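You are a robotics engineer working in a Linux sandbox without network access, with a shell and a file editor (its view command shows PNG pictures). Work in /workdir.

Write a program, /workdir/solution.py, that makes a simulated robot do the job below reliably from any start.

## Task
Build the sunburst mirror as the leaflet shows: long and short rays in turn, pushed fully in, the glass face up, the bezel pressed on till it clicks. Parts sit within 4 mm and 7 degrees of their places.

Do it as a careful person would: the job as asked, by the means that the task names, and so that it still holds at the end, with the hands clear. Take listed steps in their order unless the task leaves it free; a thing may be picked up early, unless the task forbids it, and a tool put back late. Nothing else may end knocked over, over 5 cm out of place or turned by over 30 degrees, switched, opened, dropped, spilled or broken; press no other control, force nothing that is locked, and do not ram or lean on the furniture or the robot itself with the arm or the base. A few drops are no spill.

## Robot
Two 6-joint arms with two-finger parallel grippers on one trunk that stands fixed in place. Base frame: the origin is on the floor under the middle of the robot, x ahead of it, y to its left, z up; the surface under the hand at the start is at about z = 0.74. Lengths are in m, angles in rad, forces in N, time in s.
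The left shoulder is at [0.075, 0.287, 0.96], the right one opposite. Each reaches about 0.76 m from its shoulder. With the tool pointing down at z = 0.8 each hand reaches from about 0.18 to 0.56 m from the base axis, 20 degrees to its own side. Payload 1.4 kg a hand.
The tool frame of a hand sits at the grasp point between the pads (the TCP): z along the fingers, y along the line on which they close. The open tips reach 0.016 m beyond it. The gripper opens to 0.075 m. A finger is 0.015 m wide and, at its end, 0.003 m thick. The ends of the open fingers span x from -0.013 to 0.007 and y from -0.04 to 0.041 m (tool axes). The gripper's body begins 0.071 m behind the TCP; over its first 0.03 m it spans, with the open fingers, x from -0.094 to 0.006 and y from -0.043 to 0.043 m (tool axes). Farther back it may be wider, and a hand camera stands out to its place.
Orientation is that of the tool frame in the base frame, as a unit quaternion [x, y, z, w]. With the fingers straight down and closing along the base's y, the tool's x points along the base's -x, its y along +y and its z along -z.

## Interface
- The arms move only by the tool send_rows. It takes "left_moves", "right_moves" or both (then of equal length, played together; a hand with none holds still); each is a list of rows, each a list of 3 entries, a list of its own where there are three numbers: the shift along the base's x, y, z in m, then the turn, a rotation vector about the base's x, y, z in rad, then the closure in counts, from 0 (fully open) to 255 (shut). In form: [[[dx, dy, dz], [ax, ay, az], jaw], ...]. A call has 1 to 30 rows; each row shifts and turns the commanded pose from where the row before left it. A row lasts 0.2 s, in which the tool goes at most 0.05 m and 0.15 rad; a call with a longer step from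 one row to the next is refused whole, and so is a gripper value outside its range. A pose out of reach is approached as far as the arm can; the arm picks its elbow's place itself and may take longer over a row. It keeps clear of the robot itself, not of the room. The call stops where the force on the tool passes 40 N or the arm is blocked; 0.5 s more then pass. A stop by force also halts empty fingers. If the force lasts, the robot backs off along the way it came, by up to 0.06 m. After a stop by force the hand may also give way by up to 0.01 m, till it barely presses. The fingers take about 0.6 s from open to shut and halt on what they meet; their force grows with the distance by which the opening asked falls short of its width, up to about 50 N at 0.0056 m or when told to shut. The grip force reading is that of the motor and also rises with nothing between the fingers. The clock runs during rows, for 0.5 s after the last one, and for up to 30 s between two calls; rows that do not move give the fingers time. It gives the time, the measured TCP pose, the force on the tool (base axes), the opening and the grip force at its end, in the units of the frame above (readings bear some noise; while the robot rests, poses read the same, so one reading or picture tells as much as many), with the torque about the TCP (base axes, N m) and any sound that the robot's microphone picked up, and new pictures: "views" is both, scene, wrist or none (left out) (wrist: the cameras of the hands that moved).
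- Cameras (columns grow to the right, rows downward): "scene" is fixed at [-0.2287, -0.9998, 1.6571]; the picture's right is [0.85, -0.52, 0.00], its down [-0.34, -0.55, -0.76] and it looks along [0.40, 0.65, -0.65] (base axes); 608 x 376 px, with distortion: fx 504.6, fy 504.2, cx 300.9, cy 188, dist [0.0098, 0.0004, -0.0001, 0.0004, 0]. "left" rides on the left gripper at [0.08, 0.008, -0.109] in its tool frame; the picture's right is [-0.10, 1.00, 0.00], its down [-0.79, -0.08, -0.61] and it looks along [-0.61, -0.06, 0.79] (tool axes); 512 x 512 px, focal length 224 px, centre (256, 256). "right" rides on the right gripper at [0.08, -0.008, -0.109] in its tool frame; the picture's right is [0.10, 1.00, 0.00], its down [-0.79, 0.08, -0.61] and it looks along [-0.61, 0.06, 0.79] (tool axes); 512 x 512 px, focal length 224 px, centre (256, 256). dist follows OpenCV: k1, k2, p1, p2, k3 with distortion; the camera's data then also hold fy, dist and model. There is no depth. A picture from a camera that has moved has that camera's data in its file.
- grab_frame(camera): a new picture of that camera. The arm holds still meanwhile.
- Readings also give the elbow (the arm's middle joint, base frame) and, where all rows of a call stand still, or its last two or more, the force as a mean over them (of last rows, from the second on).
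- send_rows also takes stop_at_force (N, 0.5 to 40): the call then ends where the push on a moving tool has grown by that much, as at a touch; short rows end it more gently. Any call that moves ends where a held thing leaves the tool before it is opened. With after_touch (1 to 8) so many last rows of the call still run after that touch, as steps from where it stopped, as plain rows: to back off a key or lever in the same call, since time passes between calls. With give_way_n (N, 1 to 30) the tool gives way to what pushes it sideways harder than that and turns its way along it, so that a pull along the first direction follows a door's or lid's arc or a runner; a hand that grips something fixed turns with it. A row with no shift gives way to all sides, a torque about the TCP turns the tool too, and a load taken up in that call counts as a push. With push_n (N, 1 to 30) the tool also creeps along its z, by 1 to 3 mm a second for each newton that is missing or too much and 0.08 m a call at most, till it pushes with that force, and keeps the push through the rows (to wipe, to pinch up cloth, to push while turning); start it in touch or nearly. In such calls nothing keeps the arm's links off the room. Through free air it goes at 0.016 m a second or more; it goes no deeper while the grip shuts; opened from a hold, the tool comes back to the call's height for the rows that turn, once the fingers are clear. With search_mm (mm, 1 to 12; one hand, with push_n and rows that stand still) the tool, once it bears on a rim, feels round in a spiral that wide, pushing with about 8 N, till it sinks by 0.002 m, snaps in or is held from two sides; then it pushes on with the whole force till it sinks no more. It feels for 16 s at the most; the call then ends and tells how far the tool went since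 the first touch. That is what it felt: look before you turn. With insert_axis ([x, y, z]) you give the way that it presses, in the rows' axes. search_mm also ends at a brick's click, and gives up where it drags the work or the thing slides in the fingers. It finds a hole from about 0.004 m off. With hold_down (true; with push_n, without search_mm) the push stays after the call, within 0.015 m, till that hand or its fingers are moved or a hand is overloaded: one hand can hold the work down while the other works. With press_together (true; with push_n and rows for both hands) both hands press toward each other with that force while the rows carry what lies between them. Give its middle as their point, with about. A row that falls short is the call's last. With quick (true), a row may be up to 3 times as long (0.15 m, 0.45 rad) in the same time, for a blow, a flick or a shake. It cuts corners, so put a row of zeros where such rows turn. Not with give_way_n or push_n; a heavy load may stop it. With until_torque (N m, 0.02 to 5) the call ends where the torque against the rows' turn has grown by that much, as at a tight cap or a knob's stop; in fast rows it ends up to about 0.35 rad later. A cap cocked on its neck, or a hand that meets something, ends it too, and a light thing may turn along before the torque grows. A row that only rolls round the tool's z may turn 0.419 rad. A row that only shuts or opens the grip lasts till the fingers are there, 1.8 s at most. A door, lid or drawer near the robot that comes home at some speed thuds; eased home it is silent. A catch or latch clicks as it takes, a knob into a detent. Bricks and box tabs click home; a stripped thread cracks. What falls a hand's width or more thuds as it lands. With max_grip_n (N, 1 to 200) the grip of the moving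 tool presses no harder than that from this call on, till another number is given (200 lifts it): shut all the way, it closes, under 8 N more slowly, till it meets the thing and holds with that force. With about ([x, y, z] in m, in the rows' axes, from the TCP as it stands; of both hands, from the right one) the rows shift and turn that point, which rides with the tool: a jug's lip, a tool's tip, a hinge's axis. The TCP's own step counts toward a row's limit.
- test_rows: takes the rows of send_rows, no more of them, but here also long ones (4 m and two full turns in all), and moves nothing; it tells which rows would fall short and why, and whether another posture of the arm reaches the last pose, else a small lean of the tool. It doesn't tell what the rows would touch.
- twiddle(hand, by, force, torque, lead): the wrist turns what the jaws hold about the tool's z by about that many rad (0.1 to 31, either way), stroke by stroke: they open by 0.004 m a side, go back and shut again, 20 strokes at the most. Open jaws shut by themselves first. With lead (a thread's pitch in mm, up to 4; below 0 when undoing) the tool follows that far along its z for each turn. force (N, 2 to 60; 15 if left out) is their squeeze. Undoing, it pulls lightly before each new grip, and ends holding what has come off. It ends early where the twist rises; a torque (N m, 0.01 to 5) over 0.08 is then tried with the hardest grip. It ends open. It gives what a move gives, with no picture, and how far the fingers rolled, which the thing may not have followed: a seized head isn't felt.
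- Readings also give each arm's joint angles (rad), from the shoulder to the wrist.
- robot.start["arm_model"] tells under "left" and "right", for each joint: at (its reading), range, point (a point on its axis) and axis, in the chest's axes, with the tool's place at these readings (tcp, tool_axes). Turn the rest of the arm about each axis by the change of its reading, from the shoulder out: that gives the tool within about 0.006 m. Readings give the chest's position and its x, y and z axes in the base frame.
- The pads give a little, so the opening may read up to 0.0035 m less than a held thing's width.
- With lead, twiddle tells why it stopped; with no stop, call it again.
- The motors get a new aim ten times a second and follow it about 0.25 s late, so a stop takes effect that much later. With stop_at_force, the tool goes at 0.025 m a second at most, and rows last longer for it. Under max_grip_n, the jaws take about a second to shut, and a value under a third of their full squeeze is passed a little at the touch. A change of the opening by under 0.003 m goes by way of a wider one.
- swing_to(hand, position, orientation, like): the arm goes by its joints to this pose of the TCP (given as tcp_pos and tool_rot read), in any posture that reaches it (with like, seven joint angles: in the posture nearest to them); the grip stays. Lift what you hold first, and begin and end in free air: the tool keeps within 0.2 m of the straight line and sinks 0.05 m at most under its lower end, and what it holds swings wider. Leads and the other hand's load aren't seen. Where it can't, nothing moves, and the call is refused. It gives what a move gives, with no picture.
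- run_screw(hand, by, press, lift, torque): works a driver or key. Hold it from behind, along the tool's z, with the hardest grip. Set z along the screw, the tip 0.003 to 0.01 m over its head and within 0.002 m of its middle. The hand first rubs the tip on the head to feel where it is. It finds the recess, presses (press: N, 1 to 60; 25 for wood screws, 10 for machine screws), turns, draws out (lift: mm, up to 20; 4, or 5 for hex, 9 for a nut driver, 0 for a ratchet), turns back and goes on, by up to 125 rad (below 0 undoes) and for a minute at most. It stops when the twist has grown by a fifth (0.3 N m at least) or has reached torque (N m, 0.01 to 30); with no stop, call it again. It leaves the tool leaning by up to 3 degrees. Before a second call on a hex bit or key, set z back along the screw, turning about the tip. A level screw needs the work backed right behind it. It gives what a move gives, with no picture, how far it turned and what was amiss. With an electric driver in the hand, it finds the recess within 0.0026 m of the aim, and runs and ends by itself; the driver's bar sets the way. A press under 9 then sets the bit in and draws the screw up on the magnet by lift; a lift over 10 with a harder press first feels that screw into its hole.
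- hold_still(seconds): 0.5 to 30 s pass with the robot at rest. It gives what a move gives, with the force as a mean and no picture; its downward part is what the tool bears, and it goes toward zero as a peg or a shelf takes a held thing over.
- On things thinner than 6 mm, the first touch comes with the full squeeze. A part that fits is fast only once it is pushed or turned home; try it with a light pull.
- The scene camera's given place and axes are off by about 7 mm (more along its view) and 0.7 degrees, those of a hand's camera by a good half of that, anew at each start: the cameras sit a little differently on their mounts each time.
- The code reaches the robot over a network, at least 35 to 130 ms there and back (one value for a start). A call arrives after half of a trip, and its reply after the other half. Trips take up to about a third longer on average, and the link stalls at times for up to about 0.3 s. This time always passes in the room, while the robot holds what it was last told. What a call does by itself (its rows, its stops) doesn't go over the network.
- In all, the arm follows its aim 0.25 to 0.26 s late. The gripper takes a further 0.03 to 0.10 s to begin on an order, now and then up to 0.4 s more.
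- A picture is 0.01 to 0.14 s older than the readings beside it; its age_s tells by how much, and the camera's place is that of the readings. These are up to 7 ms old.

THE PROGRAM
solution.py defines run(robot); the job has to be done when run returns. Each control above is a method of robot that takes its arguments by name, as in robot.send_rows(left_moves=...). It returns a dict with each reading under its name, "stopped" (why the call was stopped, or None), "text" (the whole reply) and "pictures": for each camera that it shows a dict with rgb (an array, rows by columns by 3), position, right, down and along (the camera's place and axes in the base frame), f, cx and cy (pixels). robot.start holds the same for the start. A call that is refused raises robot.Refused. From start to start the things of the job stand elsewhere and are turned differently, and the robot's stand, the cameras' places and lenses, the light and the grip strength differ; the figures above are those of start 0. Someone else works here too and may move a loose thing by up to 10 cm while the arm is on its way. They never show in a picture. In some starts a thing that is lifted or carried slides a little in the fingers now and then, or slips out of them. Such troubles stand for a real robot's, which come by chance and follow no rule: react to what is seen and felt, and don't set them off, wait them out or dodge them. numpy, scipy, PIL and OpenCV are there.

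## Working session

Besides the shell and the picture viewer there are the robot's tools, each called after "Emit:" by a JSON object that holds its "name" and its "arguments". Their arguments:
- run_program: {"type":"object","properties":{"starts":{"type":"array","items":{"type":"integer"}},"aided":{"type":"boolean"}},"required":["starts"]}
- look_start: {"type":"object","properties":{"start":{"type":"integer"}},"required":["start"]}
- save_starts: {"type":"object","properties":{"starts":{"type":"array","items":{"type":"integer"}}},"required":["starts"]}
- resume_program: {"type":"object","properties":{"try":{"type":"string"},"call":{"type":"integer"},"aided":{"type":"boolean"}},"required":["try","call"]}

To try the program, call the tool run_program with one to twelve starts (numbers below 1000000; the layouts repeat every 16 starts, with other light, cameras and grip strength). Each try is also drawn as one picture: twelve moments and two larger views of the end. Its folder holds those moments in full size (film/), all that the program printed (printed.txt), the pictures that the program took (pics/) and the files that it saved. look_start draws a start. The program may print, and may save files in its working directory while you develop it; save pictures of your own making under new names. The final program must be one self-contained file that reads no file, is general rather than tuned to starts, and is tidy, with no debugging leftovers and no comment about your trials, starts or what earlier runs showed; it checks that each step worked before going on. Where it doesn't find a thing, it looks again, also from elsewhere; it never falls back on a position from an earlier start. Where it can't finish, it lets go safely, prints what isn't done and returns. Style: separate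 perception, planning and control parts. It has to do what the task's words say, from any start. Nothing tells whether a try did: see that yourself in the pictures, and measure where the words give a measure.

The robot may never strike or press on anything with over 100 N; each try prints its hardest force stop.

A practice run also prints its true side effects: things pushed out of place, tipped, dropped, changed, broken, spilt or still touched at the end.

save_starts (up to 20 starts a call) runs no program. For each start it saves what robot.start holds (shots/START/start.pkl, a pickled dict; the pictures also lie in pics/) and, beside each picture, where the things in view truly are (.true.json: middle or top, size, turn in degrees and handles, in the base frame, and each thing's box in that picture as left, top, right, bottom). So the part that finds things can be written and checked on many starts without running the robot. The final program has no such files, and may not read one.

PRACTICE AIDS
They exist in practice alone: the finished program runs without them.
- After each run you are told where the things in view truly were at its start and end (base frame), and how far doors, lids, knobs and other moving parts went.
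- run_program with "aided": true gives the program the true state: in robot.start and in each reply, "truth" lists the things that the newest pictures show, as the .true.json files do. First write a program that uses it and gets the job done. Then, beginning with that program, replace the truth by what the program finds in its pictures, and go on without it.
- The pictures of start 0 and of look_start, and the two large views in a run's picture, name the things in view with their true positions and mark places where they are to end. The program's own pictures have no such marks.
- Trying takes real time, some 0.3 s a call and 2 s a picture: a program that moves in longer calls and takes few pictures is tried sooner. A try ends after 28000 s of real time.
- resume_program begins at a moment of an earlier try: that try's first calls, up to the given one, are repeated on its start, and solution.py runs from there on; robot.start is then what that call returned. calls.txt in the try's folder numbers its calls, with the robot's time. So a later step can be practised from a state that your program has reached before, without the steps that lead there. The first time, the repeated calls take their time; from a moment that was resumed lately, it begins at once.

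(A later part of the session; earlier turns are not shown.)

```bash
            arm.mount = find_mount(pictures, arm.mount, arm.tint)
            for picture, angles in zip(pictures + [self.start_pictures[arm.side]], postures + [arm.chain.zero]):
                view = View(picture, arm.chain.forward(angles), arm.mount, arm.tint, FULL_OPENING)
                shots.append((arm.chain, angles, view, level_roughly(view)))
        calibrate(shots)
        distances = {part: length(part.centre - view.camera[:3, 3]) for *_, view, found in shots for part in found}
        for part in sorted(distances, key=distances.get):
            self.scene.note(part, close=False)
        for *_, view, found in shots:
            self.scene.space.add(view, found)
        self.planner.choose_spot()

    def search(self, kind):
        """Looks around if parts have gone missing. Returns those of this kind that are not yet fitted."""
        def wanted():
            return [part for part in self.scene.parts() if part.kind == kind and part not in self.scene.fitted.values()]

        if self.scene.missing() > self.given_up or not wanted():
            sides = sorted(SIDES, key=lambda side: side != self.hands.arm.side)
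            for side, place in [*product(sides, SEARCH), *product(sides[::-1], SURVEY)]:
                self.hands.travel(stance(self.hands.use(side).sign, *place), FULL_OPENING)
                seen = self.hands.look()
                self.scene.space.add(self.hands.view, seen)
                if not self.scene.missing():
                    break
        self.given_up = self.scene.missing()
        if not wanted():
            raise Failure(f"no {NAMES[kind]} can be found")
        return wanted()

    def study_hub(self):
        """Finds the sockets from the side and learns the grain, by which they are known from above."""
        hands, hub = self.hands, self.search("hub")[0]
        last = None
        for aside, height, lean in ((0.155, 0.14, 0.68), (0.135, 0.155, 0.55), (0.18, 0.14, 0.7), (0.16, 0.17, 0.5)):
            views = [viewpoint(hub.xy, azimuth, aside, height, lean, hands.arm.mount) for azimuth in np.arange(-1.6, 1.7, 0.2)]
            side, hand = self.planner.best_pose(views, FULL_OPENING, sides=list(SIDES) if last is None else [hands.arm.side])
            hands.use(side)
            hands.travel(hand, FULL_OPENING)
            hands.find(hub)
            turn, plainness = socket_turn(hands.view, hub)
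            if plainness > 0.04:
                if last is not None and abs(turn) < 0.02:
                    self.scene.place_hub(hub.pose @ pose(turn=(0, 0, turn / 2)))
                    self.scene.grain.learn(hands.view, hub)
                    return
                turn += SOCKET_STEP * round((self.scene.grain.axis(hands.view, hub) - turn) / SOCKET_STEP)
                self.scene.place_hub(hub.pose @ pose(turn=(0, 0, turn)))
                last = turn
        raise Failure("the sockets of the hub cannot be made out")

    def clear_work_area(self):
        for _ in range(2 * SOCKETS):
            if not self.planner.in_the_way():
                return
            self.persist(self.park_one)

    def park_one(self):
        for part in self.planner.in_the_way()[:1]:
            self.hands.park(part)

    def fit_rays(self):
        """Fills the empty sockets, the long rays first, and makes sure that all rays are home."""
        self.checked = False
        for _ in range(4):
            for kind in sorted(ray_kind(number) for number in range(SOCKETS) if number not in self.scene.fitted):
                self.persist(self.fit_ray, kind)
            standing_off = self.persist(self.inspect_rays)
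            self.checked = not standing_off and set(range(SOCKETS)) <= set(self.scene.fitted)
            if self.checked:
                return
            for number in standing_off:
                self.persist(self.reseat_ray, number)

    def fit_ray(self, kind):
        hands, scene, planner = self.hands, self.scene, self.planner
        self.search(kind)
        self.clear_work_area()
        ray = min(self.search(kind), key=lambda ray: length(ray.xy - planner.spot - (0, 0.2 * hands.arm.sign))
                  + 0.2 * sum(count for (part, *_), count in planner.misses.items() if part is ray))
        side = planner.move(ray, planner.feeding_lanes(hands.arm.side)).side
        number = self.present_socket(kind, side)
        hands.take(ray, planner.move(ray, {side: ([lane(scene.socket(number))], [0])}))
        if scene.hub not in hands.carry_over(lane(scene.socket(number))) or length(scene.hub.xy - planner.spot) > 0.03:
            raise Failure("the hub has moved")
        hands.set_down(lane(scene.socket(number)))
        self.grip_level(ray)
        self.enter_socket(ray, number)
        self.push_home(ray, number)

    def present_socket(self, kind, side):
        """Turns an empty socket to an arm's lane and returns its number."""
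        for _ in range(5):
            number, turn = self.planner.next_socket(kind, side)
            if abs(turn) < np.radians(9) and length(self.scene.hub.xy - self.planner.spot) < 0.014:
                return number
            self.hands.slide_hub(np.clip(turn, -1.7, 1.7), side)
        raise Failure("the hub does not follow the hand")

    def grip_level(self, ray):
        """Takes a ray anew as it lies in the lane, so that the table gives its height and level."""
        hands, arm = self.hands, self.hands.arm
        miss = twist_between(arm.hand, ray.pose @ RAY_GRIP)
        if length(miss[:3]) > 0.005 or length(miss[3:]) > 0.06:
            hands.reach(ray, RAY_GRIP)
        hands.grip(ray)
        hands.find(self.scene.hub)
        ray.pose = Part.lying(ray.kind, ray.xy, ray.yaw).pose
        arm.in_hand = inverse(arm.hand) @ ray.pose

    def enter_socket(self, ray, number):
        """Lifts the held ray and feels down the hub's side with its tenon until that slips in."""
        hands, scene, arm = self.hands, self.scene, self.hands.arm
        end = arm.in_hand @ pose((-TENON, 0, 0))
        for _ in range(2):
            start = pose((0.002, 0, self.search_heights[0]), (0, 0.025, 0))
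            arm.move(scene.socket(number) @ pose((0.004, 0, 0)) @ start @ inverse(end), speed=0.03)
            hands.find(scene.hub, level=False)
            arm.trim(end, scene.socket(number) @ start, (0.002, 0.0005, 0.0005, 0.04, 0.02, 0.025))
            arm.feel(end, transform(scene.socket(number), feeling_path(self.search_heights[0])))
            hands.find(scene.hub, level=False)
            if scene.gap(ray, number) < TENON - 0.004:
                return
            self.search_heights.rotate(-1)
        arm.move(lane(scene.socket(number)) @ inverse(arm.in_hand), speed=0.03, free=False)
        raise Failure("a ray does not find its socket")

    def push_home(self, ray, number):
        """Pushes the held ray in until its shoulder shoves the hub along."""
        hands, scene, arm = self.hands, self.scene, self.hands.arm
        for height in (0, -0.0008, 0.0008):
            arm.move(scene.socket(number) @ pose((-0.005, 0, height)) @ inverse(arm.in_hand), speed=0.025, free=False)
            hands.find(scene.hub, level=False)
            if scene.gap(ray, number) < self.HOME:
                break
        hands.release()
        scene.attach(ray, number)

    def inspect_rays(self):
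        """Measures all rays from above. Returns the sockets whose rays stand off."""
        hands, scene = self.hands, self.scene
        gaps = {number: [] for number in range(SOCKETS) if number in scene.fitted}
        first = hands.arm.sign
        for sign, azimuth in ((first, 0.9), (first, -1.9), (-first, -1.9), (-first, 0.9), (-first, -0.5)):
            arm = hands.use("left" if sign > 0 else "right")
            leans = np.array([-0.4, -0.3, -0.2, -0.1, 0])
            views = [viewpoint(scene.hub.xy, sign * azimuth, 0.01, 0.235, lean, arm.mount) for lean in leans]
            with suppress(Failure):
                hands.travel(self.planner.best_pose(views, FULL_OPENING, sides=[arm.side], bias=3 * leans)[1], FULL_OPENING)
                hands.find(scene.hub)
                hands.view.hide([scene.hub])
                for number in scene.measure_rays(hands.view):
                    gaps[number].append(scene.gap(scene.fitted[number], number))
            if all(gaps.values()) and max(np.mean(found) for found in gaps.values()) < self.ALLOWED_GAP:
                break
        for number in gaps:
            if not gaps[number]:
                del scene.fitted[number]
        return [number for number, found in gaps.items() if found and np.mean(found) >= self.ALLOWED_GAP]

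    def reseat_ray(self, number):
        ray = self.scene.fitted[number]
        self.hands.take(ray, self.planner.move(ray, dict.fromkeys(SIDES, ([self.scene.socket(number)], [0]))))
        self.push_home(ray, number)

    def stack(self, kind, heights):
        """Fetches a round part and lowers it on to the middle of the hub, lining it up at these heights."""
        hands, scene = self.hands, self.scene
        part = self.search(kind)[-1]
        seats = [level_pose(scene.hub.xy, HUB_TOP, part.yaw + turn) for turn in np.arange(-3, 3, 0.5)]
        move = self.planner.move(part, dict.fromkeys(SIDES, (seats, np.zeros(len(seats)))))
        hands.take(part, move)
        hands.carry_over(move.target)
        arm = hands.arm
        for height in heights:
            seat = level_pose(scene.hub.xy, HUB_TOP + height, yaw_of(move.target))
            if height == heights[0]:
                arm.move(seat @ inverse(arm.in_hand), speed=0.04)
            arm.trim(arm.in_hand, seat, (0.0006, 0.0006, 0.0012, 0.025, 0.025, 0.06))
            hands.find(scene.hub)
        hands.release(0.006)
        scene.attach(part, kind)

    def fit_mirror(self):
        if "mirror" not in self.scene.fitted:
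            self.stack("mirror", (0.009, 0.006, 0.001))
        self.settle_mirror()

    def settle_mirror(self):
        """Jogs the mirror between loose fingers, two ways, so that it drops from the collar's rim into it."""
        hands, hub, mirror = self.hands, self.scene.hub, self.scene.fitted["mirror"]
        arm = hands.arm
        azimuth = np.arctan2(*(hub.xy - arm.chain.shoulder)[::-1])
        for turn in (-0.8, 0.8):
            hands.reach(mirror, pose((0, 0, 0.006), (0, 0, azimuth + turn - mirror.yaw)))
            arm.set_jaws(2 * MIRROR_RADIUS + 0.003)
            middle = level_pose(hub.xy, HUB_TOP + 0.006, azimuth + turn)
            arm.move(*[middle @ pose((0, aside, 0)) for aside in (0.006, -0.006, 0)], speed=0.02, free=False)
            arm.set_jaws(FULL_OPENING)
            mirror.pose = raised(hub.pose, HUB_TOP)

    def fit_bezel(self):
        hands, scene = self.hands, self.scene
        if "bezel" not in scene.fitted:
            self.stack("bezel", (0.02, 0.018, 0.008, 0.002))
        arm = hands.arm
        tops = [level_pose(scene.hub.xy, HUB_TOP + BEZEL_TOP, yaw) for yaw in np.arange(-3, 3, 0.25)]
        top = self.planner.best_pose(tops, FULL_OPENING, scene.hub, [arm.side])[1]
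        hands.travel(raised(top, 0.025), None)
        arm.set_jaws(0.066)
        hands.find(scene.hub)
        top = level_pose(scene.hub.xy, HUB_TOP + BEZEL_TOP, yaw_of(top))
        arm.move(raised(top, 0.012), top, speed=0.04, free=False)
        for force in (8, 15, 22, 29):
            arm.follow([arm.angles], force=(0, 0, -force))
            self.clicked = "snap" in arm.heard or "click" in arm.heard
            if self.clicked:
                break
        arm.move(raised(arm.hand, 0.04), speed=0.05)
        if not self.clicked:
            raise Failure("the bezel does not click")

    def undone(self):
        rays = sum(number not in self.scene.fitted for number in range(SOCKETS))
        steps = {f"fitting {rays} of the rays": rays, "checking that the rays are fully in": not self.checked,
                 "laying the mirror in": "mirror" not in self.scene.fitted, "pressing the bezel on": not self.clicked}
        return [step for step, open_ in steps.items() if open_]


def run(robot):
    builder = Builder(robot)
    try:
        builder.build()
    except (Failure, robot.Refused) as failure:
        print(f"Stopped: {failure}.")
    for step in (builder.hands.let_go, builder.hands.rest):
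        with suppress(Failure, robot.Refused):
            step()
    print("Not done: " + "; ".join(builder.undone()) + "." if builder.undone() else "The sunburst mirror is built.")
EOF
python3 - <<'EOF'
s=open('/workdir/src/p1_perception.py').read()
s=s.replace('''def find_mount(''','''def level_roughly(view):
    """Levels the view of an arm whose errors are not yet known, and returns the parts in it."""
    view.fit(find_parts(view, 0.4), SLIDING, levelling(0.02, 0.06), (8, 6, 4, 2))
    found = find_parts(view)
    view.fit(found, SLIDING, levelling(0.01, 0.03))
    return found


def find_mount(''')
open('/workdir/src/p1_perception.py','w').write(s)
EOF
```

```text
(no output)
```

```bash
cd /workdir; ls; ls src dev runs | head -150; wc -l src/*.py
```

```text
dev
pics
runs
shots
solution.py
src
start0
dev:
a1.py
a2.py
a3.py
a4.py
a5.py
a6.py
a7.py
ca0.py
ca1.py
ca2.py
ca3.py
cal0.py
cal1.py
cal2.py
de0.py
dets.pkl
explib.py
fa.py
fi0.py
fi1.py
fs0.py
gr0.py
gr1.py
kin.py
kv.py
layouts.png
layouts.py
lib.py
m.jpg
m.png
m2.jpg
mi0.py
mont.py
scenes.jpg
sh0.py
sh1.py
shape_obs.pkl
shots.pkl
st0.py
st1.py
t_common.py
t_fine.py
t_ins.py
t_lag.py
t_mb.py
t_play.py
t_survey.py
truecams.pkl
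vis0.py

runs:
002_start1
003_start0
004_start0
005_start0
006_start0
006_start18
007_start18
009_start0
009_start1
009_start10
009_start11
009_start2
009_start3
009_start4
009_start5
009_start6
009_start7
009_start8
009_start9
010_start12
010_start13
010_start14
010_start15
011_start8
012_start8
013_start3
013_start8
014_start3
015_start8
016_start8
017_start8
018_start3
019_start3
020_start8
021_start8
022_start3
023_start3
024_start3
025_start3
025_start8

src:
p0_base.py
p1_perception.py
p2_planning.py
p3_control.py
p4_job.py
  168 src/p0_base.py
  578 src/p1_perception.py
  261 src/p2_planning.py
  146 src/p3_control.py
  443 src/p4_job.py
 1596 total
```

```bash
cd /workdir; cat src/p0_base.py src/p1_perception.py | head -420
```

```text
"""Builds the sunburst mirror: six long rays, six short rays, the glass, the bezel."""
from collections import Counter, deque
from contextlib import suppress
from dataclasses import dataclass
from itertools import product

import cv2
import numpy as np
from scipy import ndimage
from scipy.optimize import least_squares
from scipy.spatial.transform import Rotation

# ======================================================================================
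# Geometry of the parts and of the robot
# ======================================================================================
# Poses are 4 x 4 matrices in the base frame. The frame of a hand lies between the ends of
# its fingers: x points away from the hand's camera and z points up the fingers.
# The frame of a ray lies at the middle of its shoulder, with x towards its point.
# The frame of a round part lies at the middle of its underside.

TABLE_Z = 0.74
SIDES = {"left": 1, "right": -1}
NAMES = {"hub": "hub", "long": "long ray", "short": "short ray", "mirror": "mirror", "bezel": "bezel"}

HUB_RADIUS, HUB_TOP = 0.064, 0.022
SOCKETS, SOCKET_Z, SOCKET_WIDTH = 12, 0.011, 0.011
SOCKET_STEP = 2 * np.pi / SOCKETS
BLADE = {"long": 0.0783, "short": 0.0501}
TENON, RAY_WIDTH, RAY_THICKNESS = 0.021, 0.0164, 0.012
MIRROR_RADIUS, MIRROR_TOP = 0.029, 0.014
BEZEL_RADIUS, BEZEL_BORE, BEZEL_TOP = 0.047, 0.024, 0.025

# Sections through a finger: z, least x, greatest x, thickness.
FINGER = np.array([(0.0, -0.0053, 0.0068, 0.0027), (0.0285, -0.007, 0.0272, 0.0065), (0.08, -0.0095, 0.064, 0.0245)])
FULL_OPENING = 0.075
ROW_SECONDS = 0.2


class Failure(Exception):
    """A step did not work."""


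def pose(position=(0, 0, 0), turn=(0, 0, 0)):
    """The pose with this position and rotation vector."""
    matrix = np.eye(4)
    matrix[:3, :3] = cv2.Rodrigues(np.asarray(turn, float))[0]
    matrix[:3, 3] = position
    return matrix


def level_pose(xy, height, yaw):
    """The upright pose at a height above the table."""
    return pose((xy[0], xy[1], TABLE_Z + height), (0, 0, yaw))


def inverse(matrix):
    return np.linalg.inv(matrix)


def transform(matrix, points):
    shift = matrix[:3, 3] if matrix.ndim == 2 else matrix[..., None, :3, 3]
    return np.asarray(points) @ np.swapaxes(matrix[..., :3, :3], -1, -2) + shift


def raised(matrix, height):
    return pose((0, 0, height)) @ matrix


def twist_between(start, end):
    """Shift and rotation vector, in base axes, that lead from one pose to another."""
    turn = Rotation.from_matrix(end[..., :3, :3] @ np.swapaxes(start[..., :3, :3], -1, -2))
    return np.concatenate([end[..., :3, 3] - start[..., :3, 3], turn.as_rotvec()], axis=-1)


def twisted(start, twist):
    end = pose(turn=twist[3:]) @ start
    end[:3, 3] = start[:3, 3] + twist[:3]
    return end


def yaw_of(matrix):
    return np.arctan2(matrix[1, 0] - matrix[0, 1], matrix[0, 0] + matrix[1, 1])


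def heading(angle):
    return np.array([np.cos(angle), np.sin(angle)])


def wrap(angle, period=2 * np.pi):
    return (angle + period / 2) % period - period / 2


def length(vector):
    return np.linalg.norm(vector, axis=-1)


HAND_IN_TOOL = pose((0.001, 0, 0.016), (0, np.pi, 0))
WRIST_IN_HAND = np.array([0.045, 0.0, 0.0])


class Chain:
    """The kinematics of one arm, with the errors that calibration finds in its joints."""

    JOINTS = [0, 1, 3, 4, 5, 6]
    MARGINS = np.array([0.1, 0.1, 0.45, 0.09, 0.1, 0.08])
    # An offset for each joint, the sag of three of them, and a shift of the whole arm.
    ERROR_SPREAD = np.array([0.012, 0.02, 0.02, 0.04, 0.03, 0.04, 0.015, 0.015, 0.015, 0.012, 0.004, 0.005])

    def __init__(self, start, side):
        model = start["arm_model"][side]
        chest, chest_axes = np.array(start["chest position"]), np.array(start["chest axes"])
        self.sign = SIDES[side]
        self.zero = np.array(model["at"])[self.JOINTS]
        self.low, self.high = np.array(model["range"])[self.JOINTS].T
        self.points = np.array(model["point"])[self.JOINTS] @ chest_axes + chest
        axes = np.array(model["axis"])[self.JOINTS] @ chest_axes
        self.axes = axes / length(axes)[:, None]
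        self.skews = np.cross(np.eye(3), self.axes[:, None])
        tool_turn = Rotation.from_matrix((np.array(model["tool_axes"]) @ chest_axes).T)
        self.hand = pose(model["tcp"] @ chest_axes + chest, tool_turn.as_rotvec()) @ HAND_IN_TOOL
        self.shoulder = self.points[0, :2]
        self.errors = np.zeros(len(self.ERROR_SPREAD))

    def nominal(self, angles):
        """Hand pose and Jacobian of the faultless arm, for one or many sets of angles."""
        change = (angles - self.zero)[..., None, None]
        turns = np.eye(3) + np.sin(change) * self.skews + (1 - np.cos(change)) * (self.skews @ self.skews)
        steps = np.zeros(angles.shape + (4, 4))
        steps[..., :3, :3], steps[..., 3, 3] = turns, 1
        steps[..., :3, 3] = self.points - (turns @ self.points[..., None])[..., 0]
        for joint in range(1, 6):
            steps[..., joint, :, :] = steps[..., joint - 1, :, :] @ steps[..., joint, :, :]
        hand = steps[..., 5, :, :] @ self.hand
        axes = (steps[..., :3, :3] @ self.axes[..., None])[..., 0]
        points = (steps[..., :3, :3] @ self.points[..., None])[..., 0] + steps[..., :3, 3]
        columns = np.concatenate([np.cross(axes, hand[..., None, :3, 3] - points), axes], axis=-1)
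        return hand, np.swapaxes(columns, -1, -2)

    def _calibrated(self, angles):
        links = angles + self.errors[:6]
        links[..., 1:4] += self.errors[6:9] * np.sin(np.cumsum(angles[..., 1:4], axis=-1))
        hand, jacobian = self.nominal(links)
        hand[..., :3, 3] += self.errors[9:]
        return hand, jacobian

    def forward(self, angles):
        return self._calibrated(angles)[0]

    def jacobian(self, angles):
        return self._calibrated(angles)[1]

    def solve(self, hands):
        """Motor angles for one or many hand poses, and the room (rad) left to the limits."""
        wrist = hands[..., :2, 3] + hands[..., :2, :3] @ (WRIST_IN_HAND + (0, 0, 0.18)) - self.shoulder
        azimuth = np.arctan2(wrist[..., 1], wrist[..., 0])
        yaw = np.arctan2(-hands[..., 0, 1], hands[..., 1, 1])
        angles = np.zeros(azimuth.shape + (6,)) + (0, 0.7, 1.6, 0.85, np.pi / 2, 0)
        angles[..., 0], angles[..., 5] = -self.sign * azimuth, self.sign * wrap(yaw - azimuth)
        for _ in range(16):
            reached, jacobian = self._calibrated(angles)
            miss = twist_between(reached, hands)
            if np.abs(miss).max() < 1e-5:
                break
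            across = np.swapaxes(jacobian, -1, -2)
            step = np.linalg.solve(across @ jacobian + 1e-5 * np.eye(6), across @ miss[..., None])[..., 0]
            angles = angles + step / np.maximum(1, np.abs(step).max(axis=-1, keepdims=True) / 0.4)
        room = np.minimum(angles - self.low - self.MARGINS, self.high - np.minimum(self.MARGINS, 0.1) - angles)
        return angles, np.where(np.abs(miss).max(axis=-1) < 1e-3, room.min(axis=-1), -1.0)


# ======================================================================================
# Perception
# ======================================================================================

def _tapered(*sections):
    """A convex solid along x, from sections (x, half width, half height)."""
    return np.array([(x, a * y, b * z) for x, y, z in sections for a in (1, -1) for b in (1, -1)])


def _turned(*rings):
    """A convex solid about z, from rings (radius, z)."""
    return np.array([(*radius * heading(angle), z) for radius, z in rings for angle in np.arange(90) * np.pi / 45])


def _blade(kind):
    side, top = RAY_WIDTH / 2, RAY_THICKNESS / 2 - 0.0002
    return _tapered((0.0004, side, top), (0.55 * BLADE[kind], side, top), (BLADE[kind], 0.0012, top))


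def finger_solids(opening):
    return [np.array([(x, sign * (opening / 2 + 0.0003 + y), z) for z, near, far, thickness in pair
                      for x in (near, far) for y in (0, thickness)])
            for sign in (1, -1) for pair in (FINGER[:2], FINGER[1:])]


TENON_SOLID = _tapered((0.0004, 0.005, 0.004), (0.002 - TENON, 0.005, 0.004), (-TENON, 0.003, 0.002))
SOLIDS = {
    "long": [_blade("long"), TENON_SOLID],
    "short": [_blade("short"), TENON_SOLID],
    "hub": [_turned((HUB_RADIUS, 0), (HUB_RADIUS, HUB_TOP))],
    "mirror": [_turned((MIRROR_RADIUS, 0), (MIRROR_RADIUS, MIRROR_TOP))],
    "bezel": [_turned((BEZEL_RADIUS, 0), (BEZEL_RADIUS, 0.021), (BEZEL_BORE, BEZEL_TOP))],
}

# How far a fit may move a pose: shift along and turn about x, y and z.
FIXED = np.zeros(6)
SLIDING = np.array([0.1, 0.1, 0, 0, 0, 0.5])
BLUR_SPREAD = 0.3  # px by which a camera may show the thin rays fatter or leaner


@dataclass(eq=False)
class Part:
    kind: str
    pose: np.ndarray
    solids: list = None
    shown: float = 0.0  # share of its outline that was in plain view in the last fit
    support: float = 0.0  # share of that which lay on an edge of its colour

    def __post_init__(self):
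        self.solids = self.solids or SOLIDS[self.kind]

    @classmethod
    def lying(cls, kind, middle, yaw=0.0):
        if kind in BLADE:
            return cls(kind, level_pose(middle - heading(yaw) * (BLADE[kind] - TENON) / 2, RAY_THICKNESS / 2, yaw))
        return cls(kind, level_pose(middle, 0, yaw))

    @property
    def centre(self):
        return transform(self.pose, ((BLADE[self.kind] - TENON) / 2 if self.kind in BLADE else 0, 0, 0))

    @property
    def xy(self):
        return self.centre[:2]

    @property
    def yaw(self):
        return yaw_of(self.pose)

    def footprint(self, poses=None):
        """Discs (x, y, height of the top, radius) that cover the part, here or at other poses."""
        poses = self.pose if poses is None else poses
        if self.kind in BLADE:
            spine = np.linspace(0.005 - TENON, BLADE[self.kind] - 0.005, 10)
            tops, radius = np.array([(x, 0, RAY_THICKNESS / 2) for x in spine]), RAY_WIDTH / 2
        else:
            radius, _, top = self.solids[0].max(axis=0)
            tops = np.array([(0, 0, top)])
        discs = transform(poses, tops)
        return np.concatenate([discs, np.full(discs.shape[:-1] + (1,), radius)], axis=-1)


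def sample(image, pixels):
    """Interpolated values of a picture at pixel positions."""
    grid = np.atleast_3d(pixels).astype(np.float32) if pixels.ndim == 3 else pixels[None].astype(np.float32)
    values = cv2.remap(image, grid, None, cv2.INTER_LINEAR, borderMode=cv2.BORDER_CONSTANT)
    return values if pixels.ndim == 3 else values[0]


def table_tint(pictures):
    """The colour of the table, which fills most of the bright half of these pictures."""
    pixels = np.concatenate([picture["rgb"][:230:3, ::3].reshape(-1, 3) for picture in pictures]) + 4.0
    bright = pixels[pixels[:, 1] > np.median(pixels[:, 1])]
    return np.median(bright / bright[:, 1:2], axis=0).astype(np.float32)


class View:
    """One picture of a hand's camera, sorted by colour. `mount` is the camera's pose in the hand."""

    def __init__(self, picture, hand, mount, tint, opening):
        self.camera, self.mount, self.focal = hand @ mount, mount, picture["f"]
        self.middle = np.array([picture["cx"], picture["cy"]]) - 0.5
        self.rgb = (picture["rgb"].astype(np.float32) + 4) / tint
        self.open = np.zeros(self.rgb.shape[:2], np.float32)
        self.open[3:345, 3:-3] = 1
        self.open[self.silhouette(Part("fingers", hand, finger_solids(opening)), 3)] = 0
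        self._sort_colours()

    def _sort_colours(self):
        smooth = cv2.GaussianBlur(self.rgb, (0, 0), 0.7)
        red, blue = np.log(smooth[..., 0] / smooth[..., 1]), np.log(smooth[..., 2] / smooth[..., 1])
        plain = (np.abs(red) < 0.06) & (np.abs(blue) < 0.07)
        exposure = np.percentile(smooth[..., 1][plain & (self.open > 0)], 75)
        self.rgb /= exposure
        self.light = smooth[..., 1] / exposure
        glare = (self.light > 1.22) | ((self.light > 0.8) & (blue - red > 0.2))
        gold = ndimage.binary_dilation((blue < -0.22) & (red + blue < -0.18), iterations=8, mask=glare)
        teal = ndimage.binary_dilation((red < -0.24) & (blue < 0.4), iterations=8, mask=glare)
        sheen = (red > 0.015) & (red + 0.6 * blue > 0.09) & (self.light > 0.33)
        self.masks = {
            "table": plain & (self.light > 0.4), "long": gold, "bezel": gold, "short": teal,
            "hub": ((red > 0.08) | sheen) & (self.light < 0.78) & ~gold,
            "mirror": ((blue - red > 0.09) | ((self.light < 0.3) & (red < 0.04)) | (self.light > 1.22)) & (red > -0.24) & ~gold,
            "fingers": self.rgb.mean(axis=2) < 0.45,
        }

    @property
    def hand(self):
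        return self.camera @ inverse(self.mount)

    def project(self, points):
        local = (points - self.camera[:3, 3]) @ self.camera[:3, :3]
        return local[..., :2] / np.maximum(local[..., 2:], 0.01) * self.focal + self.middle

    def ground(self, pixels, height):
        """Where the lines of sight through these pixels are at a height above the table."""
        lines = np.c_[(pixels - self.middle) / self.focal, np.ones(len(pixels))] @ self.camera[:3, :3].T
        drop = TABLE_Z + height - self.camera[2, 3]
        return self.camera[:2, 3] + lines[:, :2] * drop / np.minimum(lines[:, 2:], -0.01)

    def silhouette(self, part, margin=0):
        image = np.zeros(self.open.shape, np.uint8)
        for solid in part.solids:
            hull = cv2.convexHull(np.rint(self.project(transform(part.pose, solid))).astype(np.int32))
            cv2.fillConvexPoly(image, hull, 1)
            cv2.polylines(image, [hull], True, 1, 2 * margin + 1)
        return image > 0

    def outline(self, part):
        """Points along the part's outline, with the outward direction in the picture at each."""
        points, normals, hulls = [], [], []
        for solid in part.solids:
            corners = transform(part.pose, solid)
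            corners = corners[cv2.convexHull(self.project(corners).astype(np.float32), returnPoints=False)[:, 0]]
            pixels = self.project(corners)
            sides = np.roll(pixels, -1, axis=0) - pixels
            outward = sides[:, ::-1] * (1, -1) / (length(sides)[:, None] + 1e-9)
            travelled = np.r_[0, np.cumsum(np.minimum(length(sides), 300))]
            places = np.interp(np.arange(0, travelled[-1], 2.0), travelled, np.arange(len(travelled)))
            index, share = places.astype(int), places[:, None] % 1
            points.append(corners[index] * (1 - share) + np.roll(corners, -1, axis=0)[index] * share)
            normals.append(outward[index])
            hulls.append((outward, np.sum(outward * pixels, axis=1)))
        points, normals = np.concatenate(points), np.concatenate(normals)
        beyond = self.project(points) + 1.5 * normals
        free = np.all([(beyond @ outward.T - offsets).max(axis=1) > 0 for outward, offsets in hulls], axis=0)
        return points[free], normals[free]

    def edges(self, part, reach):
        """Outline points that have an edge of the part's colour within reach (px), their outward
        directions and the distances to those edges. Also rates how well the part sits."""
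        points, normals = self.outline(part)
        part.shown = part.support = 0.0
        if not len(points):
            return points, normals, np.zeros(0)
        steps = np.arange(-reach - 4, reach + 4.1, 0.5)
        lines = self.project(points)[:, None] + normals[:, None] * steps[:, None]
        inside = sample(self.masks[part.kind].astype(np.float32), lines)
        fall = ndimage.correlate1d(inside, np.r_[np.ones(5), 0, -np.ones(5)] / 5, axis=1)
        best = np.argmax((fall - 0.2 * np.abs(steps) / reach)[:, 8:-8], axis=1)[:, None] + 8
        change = length(np.gradient(sample(self.rgb, lines), axis=1)) ** 2
        near = best + np.arange(-3, 4)
        weights = np.take_along_axis(change, near, 1) + 1e-9
        offsets = np.sum(weights * steps[near], axis=1) / weights.sum(axis=1)
        clear = sample(self.open, lines) > 0.5
        shown = clear[:, len(steps) // 2]
        found = np.take_along_axis((fall > 0.65) & clear, best, 1)[:, 0] & shown
        part.shown = shown.mean()
        part.support = np.sum(found / (1 + (offsets / 1.5) ** 4)) / max(shown.sum(), 10)
        return points[found], normals[found], offsets[found]

    def fit(self, parts, spread=SLIDING, camera_spread=FIXED, reaches=(6, 3, 2)):
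        """Moves the parts (in their own axes) and the camera (in base axes), within their
        spreads, until the outlines lie on the edges in the picture."""
        camera, starts = self.camera, [part.pose for part in parts]
        spreads = [spread * (1, 1, 1, 1, 1, part.kind in BLADE) for part in parts]
        scales = np.concatenate([camera_spread, *spreads, [BLUR_SPREAD]])
        total = np.zeros(len(scales))
        for reach in reaches:
            rows, offsets = [np.zeros((0, len(scales)))], [np.zeros(0)]
            for number, part in enumerate(parts, 1):
                points, normals, offset = self.edges(part, reach)
                slope = np.stack([np.sum((self.project(points + 1e-5 * axis) - self.project(points)) * normals, axis=1)
                                  for axis in np.eye(3)], axis=1) / 1e-5
                row = np.zeros((len(points), len(scales)))
                row[:, :6] = -np.c_[slope, np.cross(points - self.camera[:3, 3], slope)]
                axes, lever = part.pose[:3, :3], points - part.pose[:3, 3]
                row[:, 6 * number:6 * number + 6] = np.c_[slope @ axes, np.cross(lever, slope) @ axes]
                row[:, -1] = part.kind in BLADE
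                rows.append(row * scales)
                offsets.append(offset)
            rows, offsets = np.concatenate(rows), np.concatenate(offsets)
            step = np.zeros(len(scales))
            for tolerance in reach * np.array([1, 0.5, 0.25, 0.25]):
                weighted = rows.T / (1 + ((offsets - rows @ step) / tolerance) ** 2)
                step = np.linalg.solve(weighted @ rows + np.eye(len(scales)), weighted @ offsets - total)
            total += step
            twists = (total * scales)[:-1].reshape(-1, 6)
            self.camera = twisted(camera, twists[0])
            for part, start, twist in zip(parts, starts, twists[1:]):
                part.pose = start @ pose(twist[:3], twist[3:])
        for part in parts:
            self.edges(part, 3)

    def on_table(self, part):
        """The share of the part's surroundings that shows bare table."""
        points, normals = self.outline(part)
        around = self.project(points) + 4 * normals
        shown = sample(self.open, around)
        return np.sum(shown * sample(self.masks["table"].astype(np.float32), around)) / max(shown.sum(), 1)

    def hide(self, parts):
        for part in parts:
            self.open[self.silhouette(part, 2)] = 0

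    def lacks(self, part):
        """Whether the picture shows the whole place of a part, and nothing of its colour there."""
        place = self.silhouette(part, 6)
        return place.any() and self.open[place].min() > 0 and self.masks[part.kind][place].mean() < 0.03

    def bare(self, parts):
        """The one stretch of the picture that shows nothing but the table and these parts."""
        calm = self.masks["table"] & (ndimage.gaussian_gradient_magnitude(np.log(self.light), 0.8) < 0.025)
        for part in parts:
            calm |= self.silhouette(part, 6)
        patches, _ = ndimage.label(ndimage.binary_opening(calm & (self.open > 0), iterations=2))
        largest = patches == np.argmax(np.bincount(patches.ravel(), minlength=2)[1:]) + 1
        return cv2.morphologyEx(largest.astype(np.float32), cv2.MORPH_CLOSE, np.ones((13, 13))) * self.open
```

```bash
cd /workdir; cat src/p0_base.py src/p1_perception.py | sed -n '421,760p'
```

```text
def _blobs(view, kind):
    """The rim pixels of each patch of a part's colour."""
    mask = (view.masks[kind] & (view.open > 0)).astype(np.uint8)
    mask = cv2.morphologyEx(mask, cv2.MORPH_OPEN, np.ones((3, 3) if kind in BLADE else (5, 5)))
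    contours, _ = cv2.findContours(mask, cv2.RETR_EXTERNAL, cv2.CHAIN_APPROX_NONE)
    return [contour[:, 0].astype(float) for contour in contours if len(contour) > 30]


def _ray_guesses(view, kind, rim):
    points = view.ground(rim, RAY_THICKNESS / 2)
    axes = np.linalg.eigh(np.cov(points.T))[1][:, ::-1]
    spans = points @ axes
    middle, size = axes @ (spans.max(axis=0) + spans.min(axis=0)) / 2, np.ptp(spans, axis=0)
    if not 0.7 < size[0] / (BLADE[kind] + TENON) < 1.6 or size[1] > 0.055:
        return []
    yaw = np.arctan2(axes[1, 0], axes[0, 0])
    return [Part.lying(kind, middle, yaw), Part.lying(kind, middle, yaw + np.pi)]


def _disc_guesses(view, kind, rim):
    radius, height = SOLIDS[kind][0][:, 0].max(), SOLIDS[kind][0][:, 2].mean()
    rim = rim[sample(cv2.erode(view.open, np.ones((5, 5))), rim) > 0.5]
    points = view.ground(rim, height)
    if len(points) < 30 or not 1.4 < np.ptp(points, axis=0).max() / radius < 3.4:
        return []
    middle = points.mean(axis=0)
    for _ in range(30):
        spokes = points - middle
        misses = length(spokes) - radius
        middle = middle + np.average(spokes * (misses / length(spokes))[:, None], 0, 1 / (1 + (misses / 0.01) ** 2))
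    return [Part.lying(kind, middle)]


def find_parts(view, least_support=0.75, kinds=tuple(SOLIDS)):
    """The parts that lie on the table in plain view, near enough to be measured."""
    found, eye = [], view.camera[:3, 3]
    for kind in kinds:
        for rim in _blobs(view, kind):
            guesses = (_ray_guesses if kind in BLADE else _disc_guesses)(view, kind, rim)
            if not guesses or length(guesses[0].centre - eye) > min(0.52, 2.4 * (eye[2] - TABLE_Z)):
                continue
            height = guesses[0].centre[2] - TABLE_Z
            for guess in guesses:
                view.fit([guess], SLIDING + (0, 0, 0.002, 0, 0, 0), reaches=(8, 4, 2) if kind in BLADE else (16, 8, 4, 2))
            part = max(guesses, key=lambda guess: guess.support)
            if part.support > least_support and part.shown > (0.9 if kind in BLADE else 0.5) and view.on_table(part) > 0.45:
                found.append(Part.lying(kind, view.ground(view.project(part.centre[None]), height)[0], part.yaw))
    return found


def levelling(height, tilt):
    """The spread for a camera whose height and tilt are to be found from what lies on the table."""
    return np.array([0, 0, height, tilt, tilt, 0])


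def level_roughly(view):
    """Levels the view of an arm whose errors are not yet known, and returns the parts in it."""
    view.fit(find_parts(view, 0.4), SLIDING, levelling(0.02, 0.06), (8, 6, 4, 2))
    found = find_parts(view)
    view.fit(found, SLIDING, levelling(0.01, 0.03))
    return found


def find_mount(pictures, mount, tint):
    """The camera's true pose in the hand, from the outline of the open fingers."""
    even = [picture["rgb"] * (150 / np.percentile(picture["rgb"][:230], 75)) for picture in pictures]
    view = View(dict(pictures[0], rgb=np.max(even, axis=0)), np.eye(4), mount, tint, FULL_OPENING)
    view.open[:] = 0
    view.open[200:335] = 1
    fingers = Part("fingers", np.eye(4), finger_solids(FULL_OPENING))
    view.fit([fingers], FIXED, np.repeat([0.008, 0.008], 3), reaches=(24, 16, 10, 6, 3, 2, 2))
    if fingers.support < 0.5:
        raise Failure("a camera does not show its fingers")
    return view.camera


HUB_ANGLES = np.arange(720) * np.pi / 360


def _round_the_hub(view, hub, radii, heights):
    """The pixels of circles about the hub's axis."""
    circles = [np.c_[radius * heading(HUB_ANGLES).T, np.full(len(HUB_ANGLES), z)] for radius, z in np.broadcast(radii, heights)]
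    return view.project(transform(hub.pose, circles))


def _peak(scores):
    """The angle and height of the highest of these scores, one for each step of HUB_ANGLES."""
    best = np.argmax(scores)
    before, at, after = scores.take([best - 1, best, best + 1], mode="wrap")
    return (best + 0.5 * (before - after) / min(before - 2 * at + after, -1e-9)) * HUB_ANGLES[1], at


def socket_turn(view, hub):
    """How far the dark sockets in the hub's side are turned from its pose, and how plain they are."""
    eye = transform(inverse(hub.pose), view.camera[:3, 3])
    facing = (eye[:2] @ heading(HUB_ANGLES) - HUB_RADIUS) / length(eye)
    pixels = _round_the_hub(view, hub, HUB_RADIUS, SOCKET_Z + np.array([-0.002, 0, 0.002]))
    shade = np.log(sample(view.light, pixels).mean(axis=0) + 0.03)
    wood = sample(view.open, pixels).min(axis=0) * (facing > 0.2) * (shade < -0.6)
    rise = ndimage.gaussian_filter1d(shade, 1.5, order=1, mode="wrap") * ndimage.minimum_filter1d(wood, 9, mode="wrap")
    half = round(SOCKET_WIDTH / 2 / HUB_RADIUS / HUB_ANGLES[1])
    both_walls = np.sqrt(np.maximum(np.roll(rise, -half), 0) * np.maximum(-np.roll(rise, half), 0))
    turn, plainness = _peak((both_walls * facing).reshape(SOCKETS, -1).sum(axis=0))
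    return wrap(turn, SOCKET_STEP), plainness


class Grain:
    """The stripes of the wood on the hub's top. They tell its turn where no socket shows."""

    RADII = np.r_[0.012:0.025:0.002, 0.039:0.0615:0.001]

    def __init__(self):
        self.stripes = np.zeros((len(self.RADII), len(HUB_ANGLES)))
        self.seen = np.zeros_like(self.stripes)

    def _read(self, view, hub):
        pixels = _round_the_hub(view, hub, self.RADII, HUB_TOP)
        tones = np.log(np.maximum(sample(view.rgb, pixels) @ (1, 0, -0.5), 0.02))
        woods = sample(view.masks["hub"] * view.open, pixels)
        stripes, seen = [], []
        for radius, tone, wood in zip(self.RADII, tones, woods):
            width = 0.002 / radius / HUB_ANGLES[1]
            seen.append(ndimage.gaussian_filter1d(wood, 1.5 * width, mode="wrap") > 0.97)
            stripes.append(np.clip(width * ndimage.gaussian_filter1d(tone, width, order=1, mode="wrap"), -0.15, 0.15))
        return np.array(stripes) * seen, np.array(seen, float)

    def axis(self, view, hub):
        """The direction of the stripes, from the hub's x."""
        energy = np.sum(self._read(view, hub)[0] ** 2, axis=0)
        return np.angle(energy @ np.exp(2j * HUB_ANGLES)) / 2

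    def learn(self, view, hub):
        stripes, seen = self._read(view, hub)
        self.stripes += stripes
        self.seen += seen

    def turn(self, view, hub):
        """How far the grain is turned from the hub's pose, and how well it matches there."""
        def matched(now, known):
            return np.fft.irfft(np.sum(np.fft.rfft(now) * np.fft.rfft(known).conj(), axis=0))

        stripes, seen = self._read(view, hub)
        known = self.stripes / np.maximum(self.seen, 1)
        strength = (matched(stripes ** 2, self.seen > 0) + 0.3) * (matched(seen, known ** 2) + 0.3)
        turn, likeness = _peak(matched(stripes, known) / np.sqrt(strength))
        return wrap(turn), likeness


def calibrate(shots):
    """Finds the errors of the arms with which all pictures agree on where the parts lie.
    Each shot is (chain, joint angles, levelled view, parts found in it)."""
    chains = list({id(chain): chain for chain, *_ in shots}.values())
    shots = [shot for shot in shots if shot[3]]
    parts = [part for *_, found in shots for part in found]
    in_camera = [transform(inverse(view.camera), [part.centre for part in found]) for *_, view, found in shots]
    alike = np.triu([[a.kind == b.kind and abs(wrap(a.yaw - b.yaw, np.pi)) < 0.35 for a in parts] for b in parts], 1)
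    doubt = 0.001 + 0.02 * length(np.concatenate(in_camera)) ** 2
    scatter = np.array([0.003, 0.002, 0.002, 0.004, 0.004, 0.002])
    split = len(chains) * len(Chain.ERROR_SPREAD)

    def places(values):
        for chain, errors in zip(chains, values[:split].reshape(len(chains), -1)):
            chain.errors = errors * Chain.ERROR_SPREAD
        spots, stretches = [], []
        for (chain, angles, view, found), points, slack in zip(shots, in_camera, values[split:].reshape(-1, 6)):
            camera = chain.forward(angles + slack * scatter) @ view.mount
            lines = points @ camera[:3, :3].T
            stretch = ([part.centre[2] for part in found] - camera[2, 3]) / np.minimum(lines[:, 2], -0.02)
            spots.append(camera[:2, 3] + lines[:, :2] * stretch[:, None])
            stretches.append(stretch - 1)
        return np.concatenate(spots), np.concatenate(stretches)

    def misfit(values):
        spots, stretches = places(values)
        gaps = (spots[first] - spots[second]) / np.hypot(doubt[first], doubt[second])[:, None]
        return np.r_[np.arcsinh(gaps.ravel()), np.arcsinh(stretches / 0.015), values]

    values, spots = np.zeros(split + 6 * len(shots)), np.array([part.xy for part in parts])
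    for gate in (0.05, 0.025, 0.015):
        first, second = np.nonzero(alike & (length(spots[:, None] - spots) < gate))
        values = least_squares(misfit, values, max_nfev=15).x
        spots = places(values)[0]
    for part, spot in zip(parts, spots):
        part.pose = pose((*(spot - part.xy), 0)) @ part.pose
    for (chain, angles, view, _), slack in zip(shots, values[split:].reshape(-1, 6)):
        view.camera = chain.forward(angles + slack * scatter) @ view.mount


class FreeSpace:
    """A map of where the table was seen to be free: at its surface, and up to OVERHEAD above it."""

    CELL, OVERHEAD = 0.005, 0.055

    def __init__(self):
        self.cells = np.stack(np.mgrid[0:0.9:self.CELL, -0.85:0.85:self.CELL], axis=-1)
        self.free = np.zeros((2,) + self.cells.shape[:2], bool)
        self.front, self.distances = None, None

    def add(self, view, parts):
        bare = view.bare(parts)
        near = length(self.cells - view.camera[:2, 3]) < 1.8 * (view.camera[2, 3] - TABLE_Z)
        for free, height in zip(self.free, (0, self.OVERHEAD)):
            points = np.dstack([self.cells, np.full(near.shape, TABLE_Z + height)])
            free |= near & (sample(bare, view.project(points)) > 0.5)
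        self.front = self.cells[np.argmax(self.free[0].sum(axis=1) > 20), 0, 0]
        off_table = self.cells[..., 0] < self.front + 0.06
        surface, overhead = (ndimage.binary_closing(free | off_table, iterations=2) | off_table for free in self.free)
        self.distances = [self.CELL * (ndimage.distance_transform_edt(free) - ndimage.distance_transform_edt(~free))
                          for free in (surface, surface & overhead)]

    def clearance(self, xy, overhead=False):
        """The distance from each place to the nearest thing that is no part of the job."""
        index = np.moveaxis((xy - self.cells[0, 0]) / self.CELL, -1, 0)
        return ndimage.map_coordinates(self.distances[overhead], index, order=1, mode="nearest")


def ray_kind(socket):
    return "short" if socket % 2 else "long"


class Scene:
    """What is known of the parts: the hub, what is fitted to it, and what still lies loose.
    A fitted part is filed under its place: the number of a socket, "mirror" or "bezel"."""

    COUNTS = {"hub": 1, "long": 6, "short": 6, "mirror": 1, "bezel": 1}
    DROOP = 0.03  # rad by which a ray hangs in its socket

    def __init__(self):
        self.hub, self.grain, self.space = None, Grain(), FreeSpace()
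        self.loose, self.fitted = [], {}

    def assembly(self):
        return [self.hub, *self.fitted.values()] if self.hub else []

    def parts(self):
        return self.loose + self.assembly()

    def missing(self):
        kinds = [part.kind for part in self.parts()]
        return sum(max(count - kinds.count(kind), 0) for kind, count in self.COUNTS.items())

    def socket(self, number):
        return self.hub.pose @ pose(turn=(0, 0, number * SOCKET_STEP)) @ pose((HUB_RADIUS, 0, SOCKET_Z))

    def gap(self, ray, number):
        """How far a ray's shoulder stands off a socket."""
        return (inverse(self.socket(number)) @ ray.pose)[0, 3]

    def attach(self, part, place):
        self.loose = [other for other in self.loose if other is not part]
        self.fitted[place] = part
        if part.kind in BLADE:
            part.pose = self.socket(place) @ pose((max(self.gap(part, place), 0), 0, 0), (0, self.DROOP, 0))
            part.solids = SOLIDS[part.kind][:1]
        else:
            part.pose = level_pose(part.xy, HUB_TOP, part.yaw)

    def place_hub(self, new):
        change = new @ inverse(self.hub.pose)
        for part in self.fitted.values():
            part.pose = change @ part.pose
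        self.hub.pose = new

    def note(self, found, close):
        """Enters a part that was seen. Only a close look overrules what is known."""
        known = [part for part in self.parts() if part.kind == found.kind and length(part.xy - found.xy) < 0.022]
        if known:
            part = min(known, key=lambda part: length(part.xy - found.xy))
            if close and part in self.loose:
                part.pose = found.pose if part.kind in BLADE else level_pose(found.xy, 0, part.yaw)
            return part
        if found.kind == "hub":
            self.hub = self.hub or found
        else:
            self.loose.append(found)
        return found

    def _follow_hub(self, view, camera_spread):
        """Finds the hub near its last pose, or else anywhere by its grain."""
        camera, whole = view.camera, view.open
        elsewhere = [guess.pose for rim in _blobs(view, "hub") for guess in _disc_guesses(view, "hub", rim)]
        for start in [self.hub.pose] + elsewhere:
            hub = Part("hub", start)
            if length(hub.centre - camera[:3, 3]) > 0.42:
                continue
            view.fit([hub], SLIDING, reaches=(24, 12, 6))
            view.open = whole.copy()
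            view.hide(self.fitted.values() if length(hub.xy - self.hub.xy) < 0.01 else [])
            view.fit([hub], SLIDING, camera_spread + levelling(0.002, 0))
            turn, likeness = self.grain.turn(view, hub)
            view.camera, view.open = camera, whole
            if hub.shown > 0.12 and hub.support > 0.4 and (likeness > 0.5 or start is self.hub.pose and hub.support > 0.7):
                self.place_hub(level_pose(hub.xy, 0, hub.yaw + turn * (likeness > 0.5)))
                return True
        return False

    def observe(self, view, camera_spread, held=None):
        """Levels the view, brings the parts that it shows up to date and returns them."""
        view.hide([held] if held else [])
        seen = self.assembly() if self.hub and self._follow_hub(view, camera_spread) else []
        whole = view.open.copy()
        view.hide(self.fitted.values())
        found = find_parts(view, 0.55, [kind for kind in SOLIDS if kind != "hub" or not self.hub])
        hubs = [Part("hub", self.hub.pose)] if seen else []
        view.fit(found + hubs, SLIDING, camera_spread)
        for hub in hubs:
            self.place_hub(hub.pose)
        seen += [self.note(part, length(part.centre - view.camera[:3, 3]) < 0.3) for part in found if part.support > 0.7]
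        self.loose = [part for part in self.loose if part in seen or not view.lacks(part)]
        view.open = whole
        return seen

    def measure_rays(self, view):
        """Measures the fitted rays that are in plain view. Returns their numbers."""
        measured = []
        for number in set(self.fitted) & set(range(SOCKETS)):
            known = self.fitted[number]
            guesses = [Part(known.kind, self.socket(number) @ pose((gap, 0, 0), (0, self.DROOP, 0)), known.solids)
                       for gap in (0, 0.008, 0.016)]
            for guess in guesses:
                view.fit([guess], np.array([0.01, 0.0003, 0, 0, 0, 0.03]))
            ray = max(guesses, key=lambda guess: guess.support)
            if ray.shown > 0.75 and ray.support > 0.6:
                known.pose = ray.pose
                measured.append(number)
        return measured
```

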